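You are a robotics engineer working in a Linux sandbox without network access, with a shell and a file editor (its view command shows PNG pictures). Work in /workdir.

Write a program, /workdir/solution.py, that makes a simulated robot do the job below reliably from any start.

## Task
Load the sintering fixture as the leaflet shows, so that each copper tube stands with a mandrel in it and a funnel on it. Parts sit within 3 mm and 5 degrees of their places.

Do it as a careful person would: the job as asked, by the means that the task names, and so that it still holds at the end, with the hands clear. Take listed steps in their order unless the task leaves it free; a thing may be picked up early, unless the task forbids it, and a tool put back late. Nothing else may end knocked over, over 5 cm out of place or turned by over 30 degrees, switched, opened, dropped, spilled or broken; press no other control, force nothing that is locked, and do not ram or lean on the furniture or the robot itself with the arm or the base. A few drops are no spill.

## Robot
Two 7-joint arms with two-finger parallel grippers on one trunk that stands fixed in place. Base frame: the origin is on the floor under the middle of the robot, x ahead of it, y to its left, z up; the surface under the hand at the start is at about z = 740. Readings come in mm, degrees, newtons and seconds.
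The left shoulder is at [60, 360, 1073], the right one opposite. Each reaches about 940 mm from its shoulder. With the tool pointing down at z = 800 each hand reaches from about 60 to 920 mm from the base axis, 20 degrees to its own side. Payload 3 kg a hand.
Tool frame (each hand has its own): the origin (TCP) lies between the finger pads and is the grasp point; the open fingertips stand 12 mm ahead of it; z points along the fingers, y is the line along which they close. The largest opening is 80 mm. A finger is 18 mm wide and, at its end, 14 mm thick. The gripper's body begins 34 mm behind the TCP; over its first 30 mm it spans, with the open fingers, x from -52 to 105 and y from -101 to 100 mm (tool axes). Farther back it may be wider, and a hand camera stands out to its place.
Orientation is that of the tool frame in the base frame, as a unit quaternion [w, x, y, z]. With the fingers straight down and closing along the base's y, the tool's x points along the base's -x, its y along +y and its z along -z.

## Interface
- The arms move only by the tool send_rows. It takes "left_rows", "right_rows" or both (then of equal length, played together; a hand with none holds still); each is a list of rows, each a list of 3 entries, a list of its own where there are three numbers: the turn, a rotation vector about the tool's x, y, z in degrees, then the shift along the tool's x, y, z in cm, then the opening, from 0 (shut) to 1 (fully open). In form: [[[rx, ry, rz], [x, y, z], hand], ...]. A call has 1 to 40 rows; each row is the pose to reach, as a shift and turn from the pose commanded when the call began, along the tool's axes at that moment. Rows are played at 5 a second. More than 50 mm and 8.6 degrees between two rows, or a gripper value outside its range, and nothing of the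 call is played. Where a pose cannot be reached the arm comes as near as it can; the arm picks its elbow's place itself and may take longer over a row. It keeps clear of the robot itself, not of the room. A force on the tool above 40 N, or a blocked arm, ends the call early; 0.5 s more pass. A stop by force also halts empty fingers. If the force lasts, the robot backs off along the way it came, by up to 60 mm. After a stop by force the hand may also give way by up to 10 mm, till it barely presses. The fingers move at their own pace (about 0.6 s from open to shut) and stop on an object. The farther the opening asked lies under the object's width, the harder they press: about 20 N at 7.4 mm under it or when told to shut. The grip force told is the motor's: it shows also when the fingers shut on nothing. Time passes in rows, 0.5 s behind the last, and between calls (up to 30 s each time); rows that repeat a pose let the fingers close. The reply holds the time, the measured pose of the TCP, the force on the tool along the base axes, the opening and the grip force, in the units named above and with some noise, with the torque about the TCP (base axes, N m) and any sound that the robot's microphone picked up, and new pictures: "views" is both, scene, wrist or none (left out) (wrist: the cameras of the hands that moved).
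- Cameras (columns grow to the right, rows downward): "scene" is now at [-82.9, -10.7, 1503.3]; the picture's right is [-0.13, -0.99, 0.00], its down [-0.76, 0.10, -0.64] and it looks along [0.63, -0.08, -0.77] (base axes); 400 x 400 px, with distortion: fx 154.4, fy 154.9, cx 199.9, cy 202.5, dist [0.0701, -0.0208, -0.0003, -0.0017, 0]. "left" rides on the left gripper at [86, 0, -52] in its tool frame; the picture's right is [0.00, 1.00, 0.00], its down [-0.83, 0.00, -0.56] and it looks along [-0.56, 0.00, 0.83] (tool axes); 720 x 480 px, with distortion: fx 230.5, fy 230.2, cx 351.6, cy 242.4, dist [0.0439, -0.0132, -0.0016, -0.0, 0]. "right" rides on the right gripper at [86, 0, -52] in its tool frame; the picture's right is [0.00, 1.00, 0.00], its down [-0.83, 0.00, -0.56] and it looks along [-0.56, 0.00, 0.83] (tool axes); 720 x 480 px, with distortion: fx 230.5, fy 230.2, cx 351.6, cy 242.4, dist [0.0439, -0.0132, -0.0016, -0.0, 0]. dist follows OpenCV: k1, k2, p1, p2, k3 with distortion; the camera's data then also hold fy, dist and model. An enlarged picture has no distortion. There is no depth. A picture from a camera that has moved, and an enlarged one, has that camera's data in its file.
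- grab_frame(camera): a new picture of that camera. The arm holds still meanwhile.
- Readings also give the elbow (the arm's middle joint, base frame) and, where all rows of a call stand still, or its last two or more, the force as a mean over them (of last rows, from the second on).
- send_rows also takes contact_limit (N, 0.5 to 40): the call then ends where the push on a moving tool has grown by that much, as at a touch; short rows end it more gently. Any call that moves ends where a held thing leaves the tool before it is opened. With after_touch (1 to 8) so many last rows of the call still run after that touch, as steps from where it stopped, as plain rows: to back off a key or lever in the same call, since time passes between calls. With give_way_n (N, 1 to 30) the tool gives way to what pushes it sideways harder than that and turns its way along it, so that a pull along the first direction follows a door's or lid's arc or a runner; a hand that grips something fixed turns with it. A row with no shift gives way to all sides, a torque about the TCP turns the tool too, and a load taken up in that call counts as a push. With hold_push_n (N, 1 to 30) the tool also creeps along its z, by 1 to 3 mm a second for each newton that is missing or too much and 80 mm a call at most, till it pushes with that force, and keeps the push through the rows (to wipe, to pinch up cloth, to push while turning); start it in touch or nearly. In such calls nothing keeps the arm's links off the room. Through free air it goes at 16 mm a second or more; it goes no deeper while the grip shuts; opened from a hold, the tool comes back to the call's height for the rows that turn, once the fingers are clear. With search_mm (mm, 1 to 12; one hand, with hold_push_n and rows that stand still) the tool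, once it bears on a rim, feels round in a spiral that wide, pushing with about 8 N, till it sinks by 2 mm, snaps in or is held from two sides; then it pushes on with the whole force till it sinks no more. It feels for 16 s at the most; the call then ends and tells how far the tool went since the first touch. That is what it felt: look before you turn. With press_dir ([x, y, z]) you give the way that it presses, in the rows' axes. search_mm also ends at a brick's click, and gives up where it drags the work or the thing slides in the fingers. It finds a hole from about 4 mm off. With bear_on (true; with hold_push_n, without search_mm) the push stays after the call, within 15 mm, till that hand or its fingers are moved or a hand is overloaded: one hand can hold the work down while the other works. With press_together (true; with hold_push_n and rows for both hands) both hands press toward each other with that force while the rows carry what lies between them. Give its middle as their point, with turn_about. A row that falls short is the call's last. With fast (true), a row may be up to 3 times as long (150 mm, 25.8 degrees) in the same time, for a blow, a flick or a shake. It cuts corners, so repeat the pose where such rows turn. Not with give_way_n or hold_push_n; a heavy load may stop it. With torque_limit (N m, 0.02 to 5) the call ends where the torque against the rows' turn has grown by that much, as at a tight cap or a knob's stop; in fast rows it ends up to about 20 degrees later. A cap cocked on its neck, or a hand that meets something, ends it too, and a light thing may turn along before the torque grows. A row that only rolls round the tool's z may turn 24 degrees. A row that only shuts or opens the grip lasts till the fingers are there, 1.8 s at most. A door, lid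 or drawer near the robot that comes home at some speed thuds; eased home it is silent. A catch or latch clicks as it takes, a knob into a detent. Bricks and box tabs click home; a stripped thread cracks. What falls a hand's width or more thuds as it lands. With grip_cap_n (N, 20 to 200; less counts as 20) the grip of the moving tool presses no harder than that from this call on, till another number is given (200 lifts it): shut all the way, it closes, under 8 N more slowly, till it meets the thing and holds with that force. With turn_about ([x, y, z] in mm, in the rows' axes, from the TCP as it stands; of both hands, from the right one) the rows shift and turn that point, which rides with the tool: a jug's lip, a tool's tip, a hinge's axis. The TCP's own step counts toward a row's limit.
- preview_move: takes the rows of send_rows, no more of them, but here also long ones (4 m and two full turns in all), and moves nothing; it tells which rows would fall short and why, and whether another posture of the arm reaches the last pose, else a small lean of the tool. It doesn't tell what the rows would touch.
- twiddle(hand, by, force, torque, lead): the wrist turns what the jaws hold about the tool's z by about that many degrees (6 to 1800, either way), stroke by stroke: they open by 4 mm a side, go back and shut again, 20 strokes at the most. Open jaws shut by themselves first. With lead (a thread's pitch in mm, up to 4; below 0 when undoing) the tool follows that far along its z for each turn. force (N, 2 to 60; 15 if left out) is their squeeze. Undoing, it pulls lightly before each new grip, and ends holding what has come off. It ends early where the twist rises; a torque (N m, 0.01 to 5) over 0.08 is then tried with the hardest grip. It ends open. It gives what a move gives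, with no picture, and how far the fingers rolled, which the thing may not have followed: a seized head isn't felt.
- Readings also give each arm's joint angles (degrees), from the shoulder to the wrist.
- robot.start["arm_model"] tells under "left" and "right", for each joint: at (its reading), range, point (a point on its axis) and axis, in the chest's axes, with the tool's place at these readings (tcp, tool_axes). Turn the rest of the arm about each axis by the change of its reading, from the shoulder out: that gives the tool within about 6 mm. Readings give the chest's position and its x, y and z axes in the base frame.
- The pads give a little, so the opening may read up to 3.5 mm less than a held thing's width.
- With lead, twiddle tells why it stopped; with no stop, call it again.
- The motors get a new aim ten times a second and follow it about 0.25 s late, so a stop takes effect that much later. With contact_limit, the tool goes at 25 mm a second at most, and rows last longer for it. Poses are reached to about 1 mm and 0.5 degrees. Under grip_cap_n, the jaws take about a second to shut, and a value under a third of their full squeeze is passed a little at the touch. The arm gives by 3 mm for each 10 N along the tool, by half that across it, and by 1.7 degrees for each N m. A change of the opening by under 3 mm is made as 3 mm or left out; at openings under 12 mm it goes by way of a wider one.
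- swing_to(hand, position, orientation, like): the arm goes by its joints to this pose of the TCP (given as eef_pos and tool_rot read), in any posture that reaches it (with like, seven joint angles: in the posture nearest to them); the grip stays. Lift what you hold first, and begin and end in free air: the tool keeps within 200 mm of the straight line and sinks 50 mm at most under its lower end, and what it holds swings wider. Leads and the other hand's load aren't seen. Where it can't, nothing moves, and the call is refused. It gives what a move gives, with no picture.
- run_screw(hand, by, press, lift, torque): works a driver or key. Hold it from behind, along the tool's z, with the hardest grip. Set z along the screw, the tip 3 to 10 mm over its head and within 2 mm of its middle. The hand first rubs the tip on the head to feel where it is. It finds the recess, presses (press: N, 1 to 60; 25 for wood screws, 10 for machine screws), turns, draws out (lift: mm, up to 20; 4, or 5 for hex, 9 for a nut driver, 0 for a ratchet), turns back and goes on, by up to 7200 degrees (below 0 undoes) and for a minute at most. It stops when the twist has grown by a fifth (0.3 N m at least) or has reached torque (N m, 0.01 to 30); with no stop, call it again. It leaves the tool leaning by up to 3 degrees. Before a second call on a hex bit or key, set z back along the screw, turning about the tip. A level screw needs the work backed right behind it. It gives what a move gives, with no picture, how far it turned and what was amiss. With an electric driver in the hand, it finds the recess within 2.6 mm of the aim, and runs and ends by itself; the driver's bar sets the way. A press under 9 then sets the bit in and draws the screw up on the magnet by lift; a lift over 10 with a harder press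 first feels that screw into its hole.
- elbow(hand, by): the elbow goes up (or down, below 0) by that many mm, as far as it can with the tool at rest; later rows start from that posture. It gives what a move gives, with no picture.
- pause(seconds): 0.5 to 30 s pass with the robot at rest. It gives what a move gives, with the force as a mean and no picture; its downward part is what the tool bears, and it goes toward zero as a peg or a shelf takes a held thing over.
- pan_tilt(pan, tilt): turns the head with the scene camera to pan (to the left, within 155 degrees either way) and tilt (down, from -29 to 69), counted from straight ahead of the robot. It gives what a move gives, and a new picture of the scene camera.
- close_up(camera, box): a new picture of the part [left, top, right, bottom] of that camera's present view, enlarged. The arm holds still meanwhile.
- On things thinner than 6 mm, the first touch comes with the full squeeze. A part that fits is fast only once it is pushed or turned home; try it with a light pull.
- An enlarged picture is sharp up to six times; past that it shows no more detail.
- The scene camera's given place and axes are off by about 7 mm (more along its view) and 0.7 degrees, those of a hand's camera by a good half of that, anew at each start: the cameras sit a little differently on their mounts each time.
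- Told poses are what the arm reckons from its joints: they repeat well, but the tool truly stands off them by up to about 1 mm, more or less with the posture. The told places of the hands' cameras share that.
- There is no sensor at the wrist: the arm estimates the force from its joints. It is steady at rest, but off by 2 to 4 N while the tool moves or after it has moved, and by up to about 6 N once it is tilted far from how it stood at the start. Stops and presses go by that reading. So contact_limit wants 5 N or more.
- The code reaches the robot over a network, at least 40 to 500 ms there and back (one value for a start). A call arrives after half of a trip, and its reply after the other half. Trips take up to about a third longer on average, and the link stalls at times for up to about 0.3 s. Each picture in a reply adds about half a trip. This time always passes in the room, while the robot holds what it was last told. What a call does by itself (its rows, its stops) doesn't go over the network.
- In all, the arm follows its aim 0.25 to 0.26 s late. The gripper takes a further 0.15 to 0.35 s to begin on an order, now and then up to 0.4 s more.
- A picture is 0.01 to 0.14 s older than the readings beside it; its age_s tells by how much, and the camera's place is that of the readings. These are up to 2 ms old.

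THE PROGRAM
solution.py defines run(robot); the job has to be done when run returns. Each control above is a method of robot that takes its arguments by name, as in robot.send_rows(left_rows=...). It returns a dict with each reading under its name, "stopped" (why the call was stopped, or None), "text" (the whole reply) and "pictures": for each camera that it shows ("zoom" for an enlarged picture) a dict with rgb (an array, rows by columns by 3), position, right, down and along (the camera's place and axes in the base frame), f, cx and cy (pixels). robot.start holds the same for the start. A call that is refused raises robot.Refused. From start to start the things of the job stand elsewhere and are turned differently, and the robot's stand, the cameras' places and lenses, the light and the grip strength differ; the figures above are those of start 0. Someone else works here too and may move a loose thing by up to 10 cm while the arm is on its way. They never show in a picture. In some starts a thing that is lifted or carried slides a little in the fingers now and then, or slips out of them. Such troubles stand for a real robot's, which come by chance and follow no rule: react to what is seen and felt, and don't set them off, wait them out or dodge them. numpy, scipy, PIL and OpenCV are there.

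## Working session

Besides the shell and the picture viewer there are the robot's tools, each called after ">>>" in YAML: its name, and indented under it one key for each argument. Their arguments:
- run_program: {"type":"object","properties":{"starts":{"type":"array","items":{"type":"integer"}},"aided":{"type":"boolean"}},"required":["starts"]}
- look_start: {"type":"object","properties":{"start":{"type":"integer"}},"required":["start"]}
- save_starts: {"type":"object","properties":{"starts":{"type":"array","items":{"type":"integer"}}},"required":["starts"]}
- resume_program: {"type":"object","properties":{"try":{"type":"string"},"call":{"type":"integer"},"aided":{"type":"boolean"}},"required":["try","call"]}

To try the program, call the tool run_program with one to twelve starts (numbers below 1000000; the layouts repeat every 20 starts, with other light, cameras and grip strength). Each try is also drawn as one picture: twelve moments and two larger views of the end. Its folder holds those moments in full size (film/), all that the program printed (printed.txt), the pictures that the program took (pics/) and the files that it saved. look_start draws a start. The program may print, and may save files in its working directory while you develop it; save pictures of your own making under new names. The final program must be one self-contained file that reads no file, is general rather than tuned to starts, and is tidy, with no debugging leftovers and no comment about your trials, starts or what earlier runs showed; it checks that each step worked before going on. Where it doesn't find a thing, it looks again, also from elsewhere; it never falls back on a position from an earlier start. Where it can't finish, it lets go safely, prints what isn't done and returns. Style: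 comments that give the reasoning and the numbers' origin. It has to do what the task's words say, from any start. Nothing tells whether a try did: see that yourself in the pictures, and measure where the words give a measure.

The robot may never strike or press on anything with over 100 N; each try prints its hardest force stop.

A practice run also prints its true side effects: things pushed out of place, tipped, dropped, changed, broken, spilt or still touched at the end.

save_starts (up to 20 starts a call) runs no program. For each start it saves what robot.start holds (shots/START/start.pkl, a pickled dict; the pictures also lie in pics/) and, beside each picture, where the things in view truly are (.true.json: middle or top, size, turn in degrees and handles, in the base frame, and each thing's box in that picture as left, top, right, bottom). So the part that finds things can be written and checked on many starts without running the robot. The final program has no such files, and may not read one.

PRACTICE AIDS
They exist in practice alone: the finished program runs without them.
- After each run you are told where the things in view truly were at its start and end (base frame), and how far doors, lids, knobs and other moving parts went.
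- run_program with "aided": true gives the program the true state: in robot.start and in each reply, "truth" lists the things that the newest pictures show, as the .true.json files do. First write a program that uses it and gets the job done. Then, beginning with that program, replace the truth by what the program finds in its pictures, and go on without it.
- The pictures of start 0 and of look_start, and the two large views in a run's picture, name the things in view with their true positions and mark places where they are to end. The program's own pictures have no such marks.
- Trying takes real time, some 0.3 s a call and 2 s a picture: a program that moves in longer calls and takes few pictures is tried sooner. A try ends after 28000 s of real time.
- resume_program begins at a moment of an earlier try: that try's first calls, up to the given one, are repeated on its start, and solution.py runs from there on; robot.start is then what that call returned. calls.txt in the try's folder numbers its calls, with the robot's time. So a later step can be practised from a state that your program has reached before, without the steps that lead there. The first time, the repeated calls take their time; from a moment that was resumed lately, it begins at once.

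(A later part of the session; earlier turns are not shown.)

```bash
cd /workdir && for s in 88 75; do echo == $s; grep "clear" runs/086_start$s/log.txt; grep -v "still?\|swing\|loose?\|stand?" runs/086_start$s/log.txt | awk '/pick funnel/{f=1} f' | grep -v "sight\|steady\|pickable\| pick " | cut -c5-120 | head -75; done
```

```text
== 88
 46    58 clear guide bar 1.08 inf None False
 46    58 clear funnel 1.37 inf None False
 46    58 clear funnel 0.47 inf None False
  394   grip 33.20 [-8.5 -0.0 44.7] [-1.4 0.9 0.0]
  425 found funnel [422.7 -494.8 754.4] 85.09 0.55
  425 draw out 3.58 5.10 [-160.0 -36.0 0.0] 39.67
  460   grip 21.80 [-10.9 -0.0 -2.5] [0.4 -1.6 -2.4]
  467   down 0.19 [-0.0 0.3 0.2] [1.0 0.6 0.2]
  491 found funnel [435.7 -320.9 754.5] 83.44 0.66
  491 draw out 3.06 3.10 [90.0 0.0 -12.0] 60.00
  491 DROP wall [595.6 95.2 754.5] -146.59
  512   grip 41.70 [1.4 21.0 19.0] [0.8 0.7 6.3]
  515 draw out 3.71 5.23 [250.0 -36.0 0.0] 66.67
  515 DROP wall [468.0 27.9 755.2] -102.62
  543   grip 55.80 [-9.3 -23.2 -1.5] [-0.8 -0.3 -0.4]
  545 STOP right [434.2 -318.8 801.4] stopped in row 5 (right hand): the held thing left the tool; the commanded pos
  570 found funnel [453.6 -310.8 754.6] 83.46 0.61
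  570 draw out 5.13 6.24 [-90.0 -24.0 0.0] 60.00
  570 DROP wall [491.9 146.5 754.6] -59.11
  593   grip 49.30 [-1.0 -24.6 3.5] [-1.1 0.8 1.9]
  605   down 0.01 [0.3 -0.1 0.0] [-1.3 0.7 1.1]
  618 found funnel [494.5 144.4 754.8] 81.73 0.69
  618 draw out 0.67 1.85 [90.0 0.0 0.0] 60.00
  650   grip 49.60 [0.1 24.9 3.1] [-0.2 0.2 -3.6]
  657   down 0.38 [0.5 0.2 0.4] [0.0 -1.3 -1.9]
  668 found funnel [452.2 285.3 754.2] 80.87 0.63
  668 draw out 4.76 5.34 [20.0 -12.0 12.0] 39.67
  704   grip 21.80 [10.5 0.0 10.7] [-0.1 0.3 1.3]
  713   down -1.08 [0.9 -0.5 -1.1] [-0.2 0.2 -0.3]
  725 found funnel [460.7 -163.4 754.8] 82.23 0.64
  725 draw out 2.97 3.98 [-0.0 -24.0 12.0] 33.00
  759   grip 21.80 [7.1 0.0 13.2] [-1.1 0.3 1.2]
  766   down -0.09 [0.4 -0.2 -0.1] [-1.7 -0.2 -4.4]
  777 found funnel [462.9 -150.6 754.1] 80.93 0.54
  777 draw out 4.10 4.93 [-20.0 -12.0 12.0] 39.67
  777 DROP wall [658.7 -280.4 754.1] -90.84
  798   grip 21.60 [9.5 -0.0 12.9] [1.1 -0.4 2.7]
  808   down 0.13 [0.4 -0.2 0.1] [1.2 -0.4 -1.5]
  821 found funnel [653.2 -278.4 754.4] 84.42 0.53
  821 draw out 2.03 3.25 [180.0 0.0 -12.0] 33.00
  839   grip 21.60 [-11.8 -0.0 7.4] [-0.6 1.2 -1.4]
  848   down 2.46 [-0.2 0.3 2.5] [0.3 0.9 -2.1]
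  861 found funnel [457.8 -168.5 754.3] 79.61 0.58
  861 draw out 3.84 5.57 [200.0 24.0 0.0] 39.67
  883   grip 21.80 [-9.0 -0.0 8.2] [0.8 -0.5 -1.1]
  889   down 0.24 [-0.1 -0.0 0.2] [-0.7 -1.4 0.0]
  916 found funnel [462.5 -214.9 754.6] 82.19 0.64
  916 draw out 3.81 5.98 [180.0 24.0 12.0] 33.00
  953   grip 23.00 [-7.1 0.0 14.0] [1.0 -2.1 -2.6]
  959   down -0.17 [0.6 -0.6 -0.2] [2.8 1.2 -1.4]
  974 found funnel [464.3 -162.9 754.1] 80.14 0.58
  974 draw out 1.64 3.13 [90.0 -12.0 0.0] 60.00
  974 DROP wall [574.7 -378.8 754.1] -47.51
  994   grip 49.60 [-1.6 25.1 4.0] [-0.5 0.2 -0.6]
 1001   down 0.99 [0.4 -0.3 1.0] [1.0 -1.4 -0.9]
 1014 found funnel [571.7 -376.5 754.7] 80.76 0.68
 1014 draw out 2.59 4.08 [90.0 -12.0 0.0] 60.00
 1032   grip 49.10 [-0.4 25.2 2.0] [0.3 0.4 -2.4]
 1039   down 0.03 [0.4 -0.1 0.0] [-1.2 0.8 -0.3]
 1050 found funnel [453.2 -158.0 754.3] 80.39 0.55
 1073 DRIFT left [-2.2 0.7 3.7] [0.3 -0.1 0.4]
 1081   grip 32.50 [44.3 0.0 16.7] [1.1 0.6 1.3]
 1083  put 48.00 4.83 -135.00 69.70
 1090   seat [0.1 -0.6 0.5] 0.54 [-0.1 0.4 0.3] 0.63
 1090   hand  [-1.3 0.5 -0.7] 0.66 [-1.6 0.5 -0.8] 0.66 [68.5 69.4 44.8]
 1090   tube top [-0.6 0.5 0.0] 0.52
 1100   down 1.10 [-0.3 -0.2 1.1] [-0.2 -2.0 -0.6]
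 1102   check [0.2 -0.1 0.9] 0.32 0.82 0.82
 1130   grip 33.70 [-0.3 -0.0 45.0] [-0.5 0.1 -3.7]
 1132  put 0.00 0.35 60.00 0.09
 1137   seat [-0.3 -0.4 0.4] 0.57 [-1.6 -0.5 -0.8] 0.69
 1137   hand  [-0.3 0.1 -0.0] 0.68 [-0.3 0.1 -0.0] 0.68 [68.2 70.6 52.0]
 1137   tube top [-0.2 0.9 -0.0] 0.48
 1147   down 0.36 [0.1 -0.2 0.4] [1.4 -1.0 0.8]
 1149   check [-0.5 -0.7 0.7] 0.28 0.74 0.74
 1159   grip 32.30 [0.2 -0.0 45.6] [-0.1 0.0 -1.2]
 1161  put -48.00 0.43 60.00 0.25
 1166   seat [-0.4 -0.3 0.5] 0.57 [-1.6 -0.5 -0.9] 0.67
== 75
 46    59 clear guide bar 3.13 0.88 [545.4 -71.7 740.0] False
 46    59 clear funnel 1.99 inf None False
  432   grip 32.60 [9.5 0.0 45.3] [0.1 0.2 2.4]
  451 found funnel [535.0 -341.6 754.2] 82.54 0.60
  451 draw out 4.08 5.61 [-270.0 -36.0 -12.0] 60.00
  451 DROP wall [634.7 -158.8 754.2] 48.80
  472 draw out 3.13 3.63 [-90.0 -12.0 0.0] 60.00
  472 DROP wall [755.1 -405.6 754.5] 32.40
  488   grip 49.30 [-0.2 -24.8 3.1] [0.5 -0.2 1.6]
  497   down 0.33 [0.2 -0.1 0.3] [0.2 -0.1 2.7]
  508 found funnel [754.7 -405.0 754.5] 81.22 0.67
  508 draw out 1.24 2.84 [-90.0 0.0 0.0] 60.00
  527   grip 49.30 [0.1 -24.9 2.4] [0.7 -1.2 2.0]
  535   down 0.18 [0.2 0.1 0.2] [-0.2 -0.5 1.7]
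  546 found funnel [544.9 -50.2 754.1] 84.53 0.64
  546 draw out 1.77 2.28 [-180.0 -12.0 12.0] 33.00
  582   grip 21.80 [-13.2 0.0 7.0] [2.9 1.5 0.1]
  588   down -0.15 [0.2 -0.6 -0.1] [3.0 0.7 -1.0]
  599 found funnel [531.8 61.3 754.2] 83.45 0.62
  599 draw out 3.00 4.01 [-110.0 -24.0 0.0] 66.67
  599 DROP wall [697.0 -343.4 754.2] 118.13
  632   grip 56.00 [-8.7 -23.3 0.6] [0.6 -1.0 0.8]
  641   down 0.39 [0.9 0.5 0.4] [1.1 -0.7 2.0]
  652 found funnel [698.2 -343.4 755.1] 84.66 0.70
  652 draw out 2.64 3.68 [-110.0 0.0 0.0] 66.67
  669   grip 55.70 [-8.2 -22.9 2.9] [0.0 -1.6 1.7]
  677   down -0.08 [1.1 0.2 -0.1] [-0.4 -1.2 1.9]
  688 found funnel [546.5 2.1 754.5] 84.44 0.61
  688 draw out 3.58 3.66 [-290.0 0.0 12.0] 66.67
  688 DROP wall [805.8 258.9 754.5] -59.17
  724   grip 55.70 [8.8 25.1 6.9] [0.7 -0.1 -1.6]
  734   down 0.25 [0.8 -0.3 0.3] [1.8 0.1 -1.8]
  746 found funnel [804.3 257.0 754.5] 80.19 0.68
  746 draw out 2.82 2.90 [90.0 0.0 12.0] 60.00
  763 draw out 4.24 5.13 [-20.0 12.0 0.0] 39.67
  775 found funnel [832.7 280.8 754.3] 81.59 0.66
  775 draw out 4.75 5.21 [-20.0 0.0 0.0] 39.67
  775 DROP wall [747.9 281.2 754.3] -31.00
  796   grip 21.80 [11.7 -0.0 2.1] [-0.4 -1.2 -2.3]
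  803   down 0.43 [0.6 1.0 0.4] [1.3 2.9 -0.5]
  813 found funnel [747.7 279.0 754.5] 81.59 0.70
  813 draw out 2.73 3.23 [-20.0 -12.0 0.0] 39.67
  835   grip 21.80 [10.2 -0.0 6.3] [2.5 -0.4 -1.6]
  842   down 0.42 [0.3 -0.1 0.4] [1.2 0.7 -0.5]
  853 found funnel [553.9 53.1 754.3] 80.75 0.61
  853 draw out 3.57 5.08 [20.0 -36.0 0.0] 39.67
  875   grip 22.10 [6.1 0.0 11.5] [2.3 -1.2 -0.1]
  881   down 0.24 [0.2 -0.3 0.2] [1.5 -1.0 0.7]
  892 found funnel [556.6 50.8 754.1] 80.52 0.62
  892 draw out 5.96 6.78 [-110.0 12.0 -12.0] 66.67
  892 DROP wall [703.7 242.2 754.1] -81.15
  914   grip 55.00 [-5.5 -25.6 8.7] [1.2 -0.1 -0.7]
  921   down -0.81 [-0.0 0.2 -0.8] [2.6 0.2 -2.8]
  935 found funnel [703.8 240.5 754.6] 80.17 0.69
  935 shift funnel inf None None
  935 draw out 0.98 1.42 [90.0 0.0 0.0] 60.00
  964   grip 49.60 [0.2 24.6 3.4] [0.0 -1.5 -1.5]
  971   down 0.07 [0.4 -0.6 0.1] [0.9 -0.1 0.0]
  982 found funnel [600.6 1.0 754.2] 84.31 0.62
 1001   grip 32.60 [34.5 -0.0 30.6] [0.4 -0.4 -0.7]
 1003  put 48.00 2.49 -75.00 47.43
 1009   seat [-0.3 0.4 -0.2] 0.55 [-0.1 0.7 1.6] 0.62
 1009   hand  [0.6 -0.6 0.4] 0.77 [0.7 -0.6 0.5] 0.78 [80.0 79.6 64.8]
 1009   tube top [-0.1 0.1 0.1] 0.71
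 1019   down 0.71 [0.1 -0.5 0.7] [0.9 -0.5 -2.8]
 1022   check [0.3 0.1 0.2] 0.15 0.68 0.68
 1049   grip 33.30 [10.8 -0.0 44.5] [0.0 -0.7 1.0]
 1051  put 0.00 0.99 60.00 12.17
 1058   seat [-0.2 0.2 -0.3] 0.61 [0.5 0.9 -0.8] 0.64
 1058   hand  [0.4 0.1 -0.2] 0.65 [0.4 0.1 -0.2] 0.65 [67.6 64.9 50.4]
 1058   tube top [-0.1 -0.0 0.0] 0.62
 1068   down 0.62 [0.5 0.3 0.6] [-0.3 -0.8 1.9]
 1070   check [-0.4 -0.4 0.5] 0.15 0.79 0.79
 1080   grip 33.30 [19.5 0.0 41.9] [-0.1 -0.4 2.8]
 1082  put -48.00 1.36 75.00 24.21
 1087   seat [-0.2 0.8 -0.5] 0.65 [0.4 0.4 -0.4] 0.63
 1087   hand  [0.3 -0.2 -0.2] 0.66 [0.3 -0.2 -0.2] 0.66 [69.3 62.9 66.9]
```

```bash
cd /workdir && cat build.sh && wc -l src/*.py && ls runs | tail -5
```

```text
#!/bin/sh
cd /workdir; cat src/[a-z]_*.py > core.py
if [ "$1" = final ]; then grep -v '#DEV$' core.py | sed -e :a -e '/^\n*$/{$d;N;ba' -e '}' > solution.py; else sed "s/MODE_NONE/$1/" core.py > solution.py; fi
python -c "import ast;ast.parse(open('/workdir/solution.py').read())"
   309 src/a_geometry.py
   310 src/b_vision.py
   127 src/c_survey.py
   177 src/d_arm.py
   255 src/e_plan.py
   690 src/f_job.py
   100 src/z_dev.py
  1968 total
085_start87
085_start88
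086_start71
086_start75
086_start88
```

```bash
cd /workdir && cat src/e_plan.py
```

```text
# ------------------------------------------------------------------ the kit and the room round it

class Kind:
    """One kind of part. It is gripped `hold` above its underside, where it is `width` wide.
    Its seats lie at `xs` along the base; going down, its underside meets the fixture at
    the height `entry` and comes to rest at `rest`. Some kinds wait in a stand, in holes
    44 mm apart whose floor is `floor` above the table."""

    def __init__(self, name, shape, colour, width, hold, xs, entry, rest, stand=None, floor=0):
        self.name, self.shape, self.colour, self.width, self.hold = name, shape, colour, width, hold
        self.xs, self.entry, self.rest, self.stand = xs, entry, rest, stand
        self.holes = [Pose((44 * (k - (len(xs) - 1) / 2), 0, floor)) for k in range(len(xs))]
        self.opening = width + 14  # 7 mm of play for each finger
        self.rise = max(shape.height + 20, 75)  # the lift that takes it over its like

    def evidence(self, views, found, among):
        """How surely a fit shows a part of this kind: its support, less if the colour is wrong."""
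        core = found.pose.out(self.shape.skin * [0.5, 0.5, 0.8] + 0.1 * self.shape.height * UP)
        tint = np.concatenate([view.shows(self.colour, core, among) for view in views])
        return found.support * min(1, 0.3 + tint.sum() / max(len(tint), 1))

    def stands_at(self, views, pose, among):
        return self.evidence(views, fit_seated(views, self.shape, pose, among), among)

    def guesses(self, plan, fallen):
        """Poses that a loose part of this kind might have; on its side or head only if it has fallen."""
        shape = self.shape
        if shape is BAR:
            return plan.rectangles(BAR.size, black, 4)
        if shape is FUNNEL:
            poses = [upright(p) for p in plan.blobs((12, 24, 36, 48), blue, 6)]
            if fallen:
                poses += [shape.end_for_end(pose) for pose in poses]
                places = plan.blobs((8, 16, 24), blue, 6)
                poses += [shape.lying(p, pointing) for p in places for pointing in range(0, 360, 45)]
            return poses
        if not fallen:
            return []
        # From above, a rod's thickest stretch is a narrow rectangle.
        places = plan.rectangles((np.ptp(shape.thickest), 2 * shape.radius, shape.radius), self.colour, 6)
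        return [shape.lying(pose.p, pose.yaw + flip) for pose in places for flip in (0, 180)]


# In the leaflet's order. Each part is held as high as the pads allow, so that the fingers
# stay above its neighbours; the bar so low that the fingertips just miss the table.
KIT = POSTS, BARS, TUBES, MANDRELS, FUNNELS = (
    Kind("post", POST, colourless, 18, 57, POST_X, 28, 10, SHORT_STAND, 12),
    Kind("guide bar", BAR, black, 36, 13.5, (0.0,), 91, 73),
    Kind("tube", TUBE, copper, 12, 97, TUBE_X, 85, 8, LONG_STAND, 6),
    Kind("mandrel", MANDREL, colourless, 7, 120, TUBE_X, 118, 16.5, LONG_STAND, 6),
    Kind("funnel", FUNNEL, blue, 34, 46, TUBE_X, 151.5, 85))

# The hand above its fingers, as boxes in the tool frame, measured with the other hand's
# camera: the body in three steps, the box on one side, the camera on the other, the
# camera's stalk, and the wrist.
BODY = np.array([((-23, -94, -44), (23, 94, -34)), ((-23, -102, -60), (23, 102, -44)),
                 ((-33, -105, -150), (33, 105, -60)), ((-53, -20, -90), (-22, 20, -44)),
                 ((70, -20, -86), (108, 20, -44)), ((30, -12, -105), (80, 12, -56)),
                 ((-65, -65, -270), (65, 65, -110))], float)


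class Hand:
    """A hand as a shape that stands in another camera's sight."""

    def __init__(self, gap):
        self.boxes = np.vstack([finger_boxes(gap + 1), BODY])

    def hides(self, eye, points):
        if length(eye - MOUNT.p) < 50:  # its own camera's views allow for it by themselves
            return np.zeros(len(points), bool)
        return np.any([pierced(box, eye, points) for box in self.boxes], axis=0)


class Thing:
    """Something in the room; its pose is None while it isn't known."""

    def __init__(self, shape, pose=None):
        self.shape, self.pose = shape, pose

    @property
    def skin(self):
        return self.pose.out(self.shape.skin)


class Part(Thing):
    def __init__(self, kind, pose, hole=None, seat=None):
        super().__init__(kind.shape, pose)
        self.kind = kind
        self.hole = hole  # its pose in its stand, while it waits there
        self.seat = seat  # its place along the base, once it sits there
        self.grip = None  # its pose in the tool's frame, while it is held


def distance(boxes, points):
    """The least distance of the points from the boxes."""
    if not len(points):
        return np.inf
    outside = np.maximum(np.maximum(boxes[:, :1] - points, points - boxes[:, 1:]), 0)
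    return float(np.sqrt((outside ** 2).sum(-1).min()))


def near(cloud, p, radius):
    return cloud[np.hypot(*(cloud[:, :2] - p[:2]).T) < radius]


def lowest(stance, boxes):
    """The height over the table of the lowest corner of boxes that ride on the tool."""
    return stance.p[2] - TABLE + (boxes * stance.R[2]).min(1).sum(1).min()


def clearance(stance, gap, cloud):
    """How far the hand is from the cloud and the table. The fingertips may come right down
    to the table, whose height is known well; a touch stops them there."""
    fingers = finger_boxes(gap)
    if lowest(stance, fingers) < -2:
        return 0.0
    return min(distance(np.vstack([fingers, BODY]), stance.into(cloud)), lowest(stance, BODY))


def effort(arm, stance, gap, cloud, rise):
    """The cost of working in a stance, and `rise` above it; infinite if it is out of
    reach or too tight. What has failed once is next tried from another side."""
    strain = max(arm.strain(stance), arm.strain(stance.moved(rise * UP)))
    if strain > 0.9:
        return np.inf
    room = clearance(stance, gap, cloud)
    if room < 1.5:
        return np.inf
    askance = abs(stance.heading - bearing(stance.p - arm.shoulder))
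    failures = sum(length(s.p - stance.p) < 25 and abs(s.heading - stance.heading) < 25 for s in arm.failed)
    tight = 3 * max(1 - room / 16, 0) ** 2 + 2 * max(4 - room, 0)
    return 3 * max(strain + 0.3, 0) ** 2 + tight + abs(stance.pitch) / 24 + askance / 300 + failures


def squared(grip):
    """A part's pose in the tool once the pads have centred it and squared it up."""
    if abs(grip.R[1, 2]) > 0.7:  # taken by its ends, it stays about as it lay
        return grip
    axis = unit(grip.R[:, 2] * [1, 0, 1])
    return Pose(grip.p * [1, 0, 1], np.column_stack([np.cross([0, 1, 0], axis), [0, 1, 0], axis]))


class Way:
    """A way to pick a part up, and what it costs. Once the fingers have shut on the part,
    their gap should read between the two `gaps`."""

    def __init__(self, cost=np.inf, arm=None, part=None, stance=None, gaps=(0, 0), opening=0.0):
        self.cost, self.arm, self.part, self.stance = cost, arm, part, stance
        self.gaps, self.opening = gaps, opening

    def __lt__(self, other):
        return self.cost < other.cost


def headings(shape, pose):
    """The headings at which the fingers close across a part."""
    pointing = course(shape, pose)
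    return np.arange(0, 360, 15) if pointing is None else pointing + np.array([0, 180])


def holds(part):
    """Points of a part at which it may be gripped, as (cost, point, width, opening).

    The bar is taken between two tube holes, where it is solid from side to side; beside a
    tall neighbour also with wide fingers from aside, as closing slides it over. A fallen rod
    may be taken anywhere on its thickest stretch, and a fallen funnel by its neck, so far
    from the rim that the fingers miss that."""
    kind, shape = part.kind, part.shape
    if kind is BARS:
        return [(abs(abs(along) - 24) / 8 + abs(aside) / 12, [along, aside, kind.hold], kind.width,
                 max(kind.opening, kind.width + 2 * abs(aside) + 8))
                for along, aside in grid([-24, 24, -17, 17, -31, 31], [0, -4, 4, -8, 8, -13, 13, -18, 18])]
    if part.pose.tilt < 20:
        heights = [kind.hold]
    elif kind is FUNNELS:
        heights = [kind.hold, 21] if lies(part.pose) else [15]
    else:
        heights = spaced(kind.hold, shape.thickest[0] + 10, 25)
    return [((kind.hold - z) / 40, z * UP, 2 * shape.radius_at(z), kind.opening) for z in heights]


def grounded(stance, opening):
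    """The stance, raised if need be till the fingertips miss the table; leaning dips a corner."""
    return stance.moved(max(1.2 - lowest(stance, finger_boxes(opening)), 0) * UP)


def grips(arm, part, pitch, roll=0):
    """Ways to grip the part at this lean. Leaning leaves little of the pads on the thin bar,
    so there it costs extra. The pads give, so the gap reads up to 3.5 mm under the width."""
    extra = (abs(pitch) + abs(roll)) / 5 * (part.kind is BARS)
    for (cost, hold, width, opening), heading in itertools.product(holds(part), headings(part.shape, part.pose)):
        point = part.pose.out(hold)
        stance = grounded(Stance(point, arm.unwrapped(heading, point), pitch, roll), opening)
        yield Way(cost + extra, arm, part, stance, (width - 3.6, width + 2), opening)


def placing_stance(part, grip, goal, heading):
    """The stance near that heading which brings the part, held so, to the goal. Near the
    table the hand can't lean far. A funnel on its head falls over from a lean of 35 degrees,
    so it may be let go up to 50 degrees short of lying."""
    held, wanted = (bearing(-axis[[2, 0]]) for axis in (grip.R[:, 2], goal.R[:, 2] @ Stance(goal.p, heading).R))
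    stance = Stance(goal.p, heading, wrap(held - wanted))
    if part.kind is BARS:
        stance = Stance(goal.p, heading + wrap(goal.yaw - (stance @ grip).yaw, 180), stance.pitch)
    lean = np.clip(stance.pitch, -39, 24)
    if lies(goal) and 0 < abs(stance.pitch - lean) < 50:
        stance, top = Stance(goal.p, heading, lean), part.shape.height * UP
        load = stance @ grip
        return stance.moved([*(goal.out(top) - load.out(top))[:2], TABLE - load.out(part.shape.skin)[:, 2].min()])
    return stance.moved(-stance.R @ grip.p)


def best_placing(arm, part, grip, goal, cloud, heading):
    """The cheapest way to set the part down, coming from that heading: (cost, stance).
    Leaning far from the camera's side would put the fingers before the camera's view of it."""
    stances = [placing_stance(part, grip, goal, arm.unwrapped(h, goal.p)) for h in headings(part.shape, goal)]
    cloud = near(cloud, goal.p, 300)
    return min(((effort(arm, s, part.kind.opening, cloud, part.kind.rise) + abs(s.heading - heading) / 400
                 if -40 < s.pitch < 70 else np.inf, s) for s in stances), key=lambda option: option[0])


def best_way(arms, part, goal, cloud):
    """The cheapest way to bring a part to a goal in one grip. A part that lies is stood up
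    by leaning the hand one way to take it and the other way to set it down. Beside something
    tall the hand may roll away from it; that grip will do to lay the bar somewhere else."""
    best, around = Way(), near(cloud, part.pose.p, 330)
    leans = [(pitch, 0) for pitch in (0, 12, -12, 24, -24, 36, -36, 48, -48)]
    if part.kind is BARS and goal.p[2] < TABLE + 20:
        leans[1:] = (0, 6), (0, -6), *leans[1:]
    for (pitch, roll), arm in itertools.product(leans, arms):
        ways = [way for way in grips(arm, part, pitch, roll) if way.cost + abs(pitch) / 24 < best.cost]
        for way in ways:
            way.cost += effort(arm, way.stance, way.opening, around, part.kind.rise)
        for way in sorted(ways)[:1 if course(part.shape, part.pose) is None else 3]:
            if way < best:
                grip = squared(way.stance.inverse() @ part.pose)
                way.cost += best_placing(arm, part, grip, goal, cloud, way.stance.heading)[0]
                best = min(best, way)
    return best


def rough_grips(arms, part, cloud):
    """Ways to take a funnel that lies hard by something: by its ends or by the end of its
    neck, with little play, also askew and with the hand rolled. None holds it exactly."""
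    cloud = near(cloud, part.pose.p, 330)
    for square, z, width, play in ((90, 25, 50, 10), (0, 12, 24, 9)):
        point = part.pose.out(z * UP)
        leans = grid(np.arange(-48, 49, 12), [0, -12, 12])
        for arm, heading, skew, (pitch, roll) in itertools.product(
                arms, headings(FUNNEL, part.pose), (0, -20, 20), leans):
            opening = width + play + abs(skew) / 3
            stance = grounded(Stance(point, arm.unwrapped(heading + square + skew, point), pitch, roll), opening)
            cost = effort(arm, stance, opening, cloud, FUNNELS.rise) + (abs(skew) + abs(roll)) / 10
            yield Way(cost, arm, part, stance, (width - 6, opening - 2), opening)
```

```bash
cd /workdir && sed -n 1,360p src/f_job.py
```

```text
# ------------------------------------------------------------------ the job

class Slipped(Exception):
    """The part has left the fingers."""


class Bench:
    """What is known of the table, and how to learn it from views."""

    # From the clamped base to just short of the table's near edge, of its ends, and of the
    # cartons at its back.
    FRONT, SIDES, BACK = 260, 615, 235

    def __init__(self):
        self.base, self.leaflet = Thing(BASE), Thing(LEAFLET)
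        self.stands = {kind: Thing(kind.stand) for kind in (TUBES, MANDRELS, POSTS)}
        self.parts = []      # those that rest at known places
        self.lost_at = None  # where something has just gone missing
        self.doubted = []    # places where a closer look found nothing

    def things(self, *without):
        return [t for t in (self.base, self.leaflet, *self.stands.values(), *self.parts) if t.pose and t not in without]

    def others(self, *without):
        return Group([(t.shape, t.pose) for t in self.things(*without)])

    def clouds(self, *without):
        """Surface points of each known thing."""
        clamps = [self.base.pose.out(CLAMP.skin + [x, 0, 0]) for x in (-128, 128)]
        return [t.skin for t in self.things(*without)] + clamps

    def cloud(self, *without):
        """All of them together. The cartons count as a wall."""
        wall = grid([self.base.pose.p[0] + self.BACK], spaced(-700, 700, 15), TABLE + spaced(0, 120, 15))
        return np.vstack([*self.clouds(*without), wall])

    def vacant(self, point, *without):
        """Whether a point is over the table and in no known thing."""
        dx, dy, _ = point - self.base.pose.p
        on_table = -self.FRONT < dx < self.BACK and abs(dy) < self.SIDES
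        return on_table and not self.others(*without).hides(point + 3 * UP, point[None])[0]

    def loose(self, kind):
        return [p for p in self.parts if p.kind is kind and p.seat is None]

    def waiting(self, kind):
        return [p for p in self.loose(kind) if p.hole]

    def seated(self):
        return [p for p in self.parts if p.seat is not None]

    def empty_seats(self, kind):
        return [x for x in kind.xs if not any(p.kind is kind and p.seat == x for p in self.parts)]

    def missing(self, kind):
        return len(self.empty_seats(kind)) - len(self.loose(kind))

    def seat_pose(self, kind, x, base=None):
        return (base or self.base.pose) @ Pose((x, 0, kind.rest))

    def fixture(self):
        return Group([(BASE, Pose())] + [(p.shape, Pose((p.seat, 0, p.kind.rest))) for p in self.seated()])

    def filled_stand(self, kind):
        return Group([(kind.stand, Pose())] + [(p.shape, p.hole) for p in self.waiting(kind)])

    def place_stand(self, kind, pose):
        self.stands[kind].pose = pose
        for part in self.waiting(kind):
            if pose:
                part.pose = pose @ part.hole
            else:
                self.forget(part)

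    def forget(self, part):
        self.parts.remove(part)
        self.lost_at = middle(part.shape, part.pose)

    def doubt(self, part):
        self.forget(part)
        self.doubted.append(self.lost_at)

    def free_spots(self, part, step):
        """Empty places on the table before the base; first the roomiest that is handy for both arms."""
        cloud = self.cloud(part)[::3, :2]
        shifts = grid(np.arange(45 - self.FRONT, -90, step), np.arange(-440, 440, step), [0])
        spots = [self.base.pose.moved(shift) for shift in shifts if self.base.pose.p[0] + shift[0] > 400]
        outline = grid([-1, -0.5, 0, 0.5, 1], [0], [0]) * (100 if part.kind is BARS else part.shape.height / 3)
        spaces = [np.linalg.norm(spot.out(outline)[:, None, :2] - cloud, axis=-1).min() for spot in spots]
        handy = [520, 0.4 * part.pose.p[1], TABLE]
        merits = [min(space, 115) - 0.08 * length(spot.p - handy) for spot, space in zip(spots, spaces)]
        return [spots[k] for k in np.argsort(merits)[::-1] if spaces[k] >= min(70, max(spaces))]

    # The limits below lie between the supports of true fits, 0.4 to 0.9 by how near the
    # view is, and the 0.1 to 0.25 that an outline gets from clutter by chance.

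    def find_stand(self, kind, plan):
        """Finds a kind's stand and which of its holes are filled. Two stands look alike, so
        it has to hold what is expected, but for one part that may have fallen."""
        stand, best = self.stands[kind], 0.45
        members = stand, *self.waiting(kind)
        among, expected = self.others(*members), self.missing(kind) + len(self.waiting(kind))
        guesses = [g for g in plan.rectangles(kind.stand.size, steel, 8) if self.vacant(g.p + 15 * UP, *members)]
        for guess in guesses[:5] + [stand.pose] * bool(stand.pose):
            views = best_views(plan.views, guess)
            found = fit_resting(views, kind.stand, guess, 8, 8, 5, among)
            around = Group(among.members + [(kind.stand, found.pose)])
            signs = np.array([kind.stands_at(views, found.pose @ hole, around) for hole in kind.holes])
            filled = list(itertools.compress(kind.holes, signs > 0.3))
            log("  stand?", kind.name, found.pose.p, found.support, signs * 100)  #DEV
            if found.support > 0.3 and len(filled) >= expected - 1 and found.support + signs.mean() > best:
                best, stand.pose = found.support + signs.mean(), found.pose
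                self.parts = [p for p in self.parts if p not in self.waiting(kind)]
                self.parts += [Part(kind, found.pose @ hole, hole) for hole in filled]
        log("stand", kind.name, best, stand.pose and stand.pose.p, len(self.waiting(kind)))  #DEV

    def find_loose(self, kind, plan, fallen):
        """Finds parts that are in no stand: in a seat, if one has fallen, or on the table."""
        for x in self.empty_seats(kind) if fallen else []:
            seat = self.seat_pose(kind, x)
            if self.missing(kind) > 0 and kind.stands_at(best_views(plan.views, seat), seat, self.others()) > 0.45:
                self.parts.append(Part(kind, seat, seat=x))
        if self.missing(kind) <= 0:
            return
        options, among = [], self.others()
        if fallen:  # a pale rod shows faintly, so all that is known is left out of the search
            x, y, _ = self.base.pose.p
            plan = Plan(plan.views, (x - self.FRONT, y - self.SIDES), (x + self.BACK, y + self.SIDES), self.clouds())
        for guess in [g for g in kind.guesses(plan, fallen) if self.vacant(middle(kind.shape, g))]:
            views = best_views(plan.views, guess)
            found = fit_resting(views, kind.shape, guess, 10, 8, 5 if kind is not FUNNELS else 25, among)
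            doubts = sum(length(place - middle(kind.shape, found.pose)) < 25 for place in self.doubted)
            options.append((kind.evidence(views, found, among) - 0.15 * doubts, found.pose))
            log("  loose?", kind.name, middle(kind.shape, found.pose), found.pose.tilt, course(kind.shape, found.pose), found.support, options[-1][0], tag=(views[0], found))  #DEV
        for evidence, pose in sorted(options, key=lambda option: -option[0]):
            sure = evidence > (0.45 if kind.colour is colourless else 0.25)
            if sure and self.missing(kind) > 0 and self.vacant(middle(kind.shape, pose)):
                self.parts.append(Part(kind, pose))
                log("found", kind.name, middle(kind.shape, pose), pose.tilt, evidence)  #DEV

    def find(self, views, fallen):
        """Looks in wide views for whatever isn't known."""
        plan = Plan(views)
        if not self.leaflet.pose:
            found = find_leaflet(views, self.base.pose)
            log("leaflet", found.pose.p, found.pose.yaw, found.support)  #DEV
            self.leaflet.pose = found.pose if found.support > 0.4 else None
        for kind in (TUBES, MANDRELS, POSTS, BARS, FUNNELS):
            if kind.stand and self.missing(kind) > 0:
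                self.find_stand(kind, plan)
            if self.missing(kind) > 0:
                self.find_loose(kind, plan, fallen)

    def complete(self):
        return bool(self.leaflet.pose) and all(self.missing(kind) <= 0 for kind in KIT)

    def unchanged(self, view):
        """Forgets the loose things that a wide view shows to be gone; tells if there are none."""

        def gone(shape, pose, *members):
            found = fit([view], shape, pose, (0,) * 6, (2, 2, 0.5, 0, 0, 1), among=self.others(*members))
            if found.seen > 0.6 and view.scale(pose.p) > 0.6: log("  still?", pose.p, found.seen, view.scale(pose.p), found.support)  #DEV
            return found.seen > 0.6 and view.scale(pose.p) > 0.6 and found.support < 0.25

        for kind, stand in self.stands.items():
            if self.waiting(kind) and gone(self.filled_stand(kind), stand.pose, stand, *self.waiting(kind)):
                self.place_stand(kind, None)
        for part in self.loose(BARS) + self.loose(FUNNELS):
            if gone(part.shape, part.pose, part):
                self.forget(part)
        return self.lost_at is None


class Job(Bench):
    TOUCH = 7.0   # over the 2 to 4 N by which a moving arm misjudges its force
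    HIGH = 930.0  # here the fingertips pass 35 mm over the mandrels, the tallest parts

    def __init__(self, robot):
        super().__init__()
        self.arms = [Arm(robot, "left"), Arm(robot, "right")]
        self.busy = None  # the arm that is over the table; the other is parked

    # ---- moving

    def park(self, arm):
        """The fingers open wide, out of the camera's sight."""
        if arm.stance is not arm.rest:
            with contextlib.suppress(FellShort):
                arm.go(arm.stance.level(max(arm.stance.p[2], 1040)), arm.ready)
            arm.opening = 80
            arm.swing(arm.rest)

    def use(self, arm):
        self.busy = arm
        self.park(self.other(arm))
        if arm.stance is arm.rest:
            arm.swing(arm.ready)

    def other(self, arm):
        return self.arms[arm is self.arms[0]]

    def room(self, arm, stances, cloud):
        """The least clearance of the hand and its load along a path; little if it is hard to reach."""
        least = np.inf
        for start, end in zip(stances, stances[1:]):
            angle = abs(end.angles - start.angles).sum()
            for share in spaced(0, 1, 1 / (1 + length(end.p - start.p) / 20 + angle / 10)):
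                stance = start.towards(end, share)
                close, ease = near(cloud, stance.p, 260), max(5, 80 - 50 * arm.strain(stance))
                least = min(least, clearance(stance, max(arm.gap, arm.opening), close), ease)
                if arm.part:
                    skin, load = arm.part.shape.skin, stance @ arm.part.grip
                    box = np.array([[skin.min(0), skin.max(0)]])
                    for sag in (0, 15):  # a load can slide down in the fingers unnoticed
                        least = min(least, distance(box, load.into(close + sag * UP)))
        return least

    def travel(self, arm, goal, again=True):
        """Up, across and down; no higher than leaves 20 mm all round."""
        if arm.wound or not again:
            arm.swing(arm.ready)
        start, cloud, paths = arm.stance, self.cloud(), []
        low = max(start.p[2], goal.p[2])
        for z, detour in grid(np.arange(low, max(low + 1, 1110), 12), [0, 130]):
            path = [start.level(z), start.towards(goal, 0.5).level(z).moved([-detour, 0, 0]), goal.level(z)]
            if not detour or z > low + 70:
                paths.append((self.room(arm, path, cloud[cloud[:, 2] > z - 220]), path))
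                if paths[-1][0] > 20:
                    break
        path = max(paths, key=lambda option: option[0])[1]
        try:
            if not self.move(arm, *path, goal, pace=35 if arm.part else 45):
                raise GiveUp("something unseen is in the hand's way")
        except FellShort:
            if not again:
                raise
            self.travel(arm, goal, again=False)

    def move(self, arm, *stances, **how):
        arrived = arm.go(*stances, **how)
        if arm.part and not arm.holds():
            raise Slipped
        return arrived

    def look_over(self, point, height, swing, box=None):
        """A view down on a place, or from as near it as a hand can come."""
        cloud, options = near(self.cloud(), point, 600), []
        for arm, back, up in itertools.product(self.arms, (0, 60, 120, 200, 300), (0, 60)):
            reach = unit((point - arm.shoulder) * [1, 1, 0])
            stance = Stance([*(point - back * reach)[:2], height + up], bearing(reach) + swing)
            cost = effort(arm, stance, 80, cloud, 0) + (back + up) / 100 + (arm is not self.busy)
            options.append((cost, arm, stance))
        cost, arm, stance = min(options, key=lambda option: option[0])
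        if cost < np.inf:
            self.use(arm)
            self.travel(arm, stance)
        return self.busy.look(box, most=3)

    # ---- finding things

    def find_base(self):
        """Finds the base in a wide view of each hand, and calibrates both cameras on it."""
        for x, y, z in ((470, 230, 1090), (400, 190, 1110), (500, 280, 1060)):
            for arm in self.arms:
                arm.go(arm.stance.level(max(z, arm.stance.p[2])), Stance([x, y * arm.side - 25, z], 0))
            views = [arm.look() for arm in self.arms]
            for view in views:
                view.arm.table_tone = table_tone(view)
            guesses = [pose for view in views for pose in Plan([view]).rectangles(BASE.size, black, 5)]
            fits = [[fit_resting([view], BASE, pose, 15, 15, 4) for view in views] for pose in guesses]
            found = max(max(fits, key=lambda pair: sum(f.support for f in pair)), key=lambda f: f.support)
            log("base", found.pose.p, found.support, sorted(round(sum(f.support for f in p), 2) for p in fits)[::-1][:5])  #DEV
            if found.support < 0.5:
                continue
            poses = [self.calibrate(arm, found.pose, views) for arm in self.arms]
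            if all(poses):
                # Each arm is off by a mm or so in its own way; both are brought to one base.
                centre = np.mean([pose.p for pose in poses], axis=0)
                yaw = 90 + np.mean([wrap(pose.yaw - 90, 180) for pose in poses])
                self.base.pose = upright([*centre[:2], TABLE], yaw)
                for arm, pose in zip(self.arms, poses):
                    arm.bias = self.base.pose.p - pose.p
                    arm.shift_world(arm.bias)
                    log("cal", arm.name, (MOUNT.inverse() @ arm.mount).p, arm.bias, self.base.pose.p, self.base.pose.yaw)  #DEV
                return views
        raise GiveUp("the fixture's base wasn't found")

    def calibrate(self, arm, base, wide):
        """Views the base under six turns of the tool, from above all parts and well short
        of the leaflet. Some wide views are added to `wide` on the way."""
        corners = base.out(grid([-130, 130], [-45, 45], [0, 30]))
        self.use(arm)
        reach = (base.p - arm.shoulder) * [1, 1, 0]
        point = base.p - unit(reach) * max(100, length(reach) - 640)
        views = []
        for yaw, pitch, z in ((15, 0, 1070), (0, 20, 960), (55, 0, 960), (0, -22, 960), (-75, 0, 960), (-20, 0, 1030)):
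            arm.go(Stance([*point[:2], z], bearing(reach) + yaw * arm.side, pitch))
            views.append(arm.look(corners))
            if yaw not in (0, 15):
                wide.append(arm.look())
        arm.go(Stance([480, 330 * arm.side - 25, 1090], 0))
        wide.append(arm.look())
        return calibrate(arm, views, base)

    def survey(self, fallen=True):
        """Searches for what is missing: close round the place where it was lost, then more
        widely, then over the whole table from above the leaflet's height."""
        rounds = [(grid([470, 700], [-380, -20, 340], [TABLE]), 1060),
                  (grid([420, 620], [-450, -200, 120, 350], [TABLE]), 1060)]
        if self.lost_at is not None:
            short = self.lost_at - [70, 0, 0]  # the camera looks ahead of the hand
            rounds = [(short + 70 * circle(3), self.HIGH), (short + 190 * circle(4), self.HIGH + 60)] + rounds
        self.lost_at = None
        for places, height in rounds:
            if not self.complete():
                places = sorted(places, key=lambda place: place[1])
                self.find([self.look_over(place, height, 25 * (k % 3 - 1)) for k, place in enumerate(places)], fallen)

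    # ---- picking

    def sight(self, arm, part, wide):
        """Measures a part from just above it; forgets its place if it isn't there. Of the bar
        or a part that lies, the near view may miss an end, so a wide view from higher up counts too."""
        kind = part.kind
        if part.hole:
            members = self.stands[kind], *self.waiting(kind)
            view = arm.look(np.vstack([thing.skin for thing in members]))
            found = fit_resting([view], self.filled_stand(kind), members[0].pose, 12, 12, 5, self.others(*members))
            log("  stand", found.pose.p - members[0].pose.p, found.support, tag=(view, found))  #DEV
            self.place_stand(kind, found.pose if found.support > 0.4 else None)
            if part in self.parts:  # in its hole it may lean a little
                among, spread = self.others(part), (0.4, 0.4, 0.3, 1, 1, 0)
                found = fit([view], part.shape, part.pose, (0, 0, 0, 1.5, 1.5, 0), spread, among=among)
                log("  sight", found.pose.out(kind.hold * UP) - part.pose.out(kind.hold * UP), kind.evidence([view], found, self.others(part)), tag=(view, found))  #DEV
                part.pose = found.pose
                if kind.evidence([view], found, among) < 0.3:
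                    self.forget(part)
        else:
            views, among = [arm.look(part.skin, most=2.5)], self.others(part)
            views += [wide] * (kind is BARS or lies(part.pose))
            found = fit_resting(views, part.shape, part.pose, 15, 15, 6, among)
            # Which end is which shows best from near. And the bar, shifted along itself by
            # one hole, would still half fit its old place.
            if kind is not MANDRELS:
                rival = (fit_resting([wide], BAR, part.pose, 110, 15, 6, among).pose if kind is BARS
                         else part.shape.end_for_end(part.pose))
                other = fit_resting(views, part.shape, rival, 15, 15, 6, among)
                found = other if other.merit > found.merit + 0.015 else found
            log("  sight", found.pose.p - part.pose.p, found.pose.tilt, found.support, kind.evidence(views, found, among), tag=(views[0], Fit(found.pose, found.traces[:1])))  #DEV
            if kind.evidence(views, found, among) > 0.4:
                part.pose = found.pose
            else:
                self.doubt(part)
        return part in self.parts

    def steady(self, arm, part):
        """Measures the part between the open fingers; tells whether to grip. From here only
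        its width tells how far off a rod in its hole is, and badly; that is kept from the look
        from above. So is all of its place if a neighbour now stands before the camera."""
```

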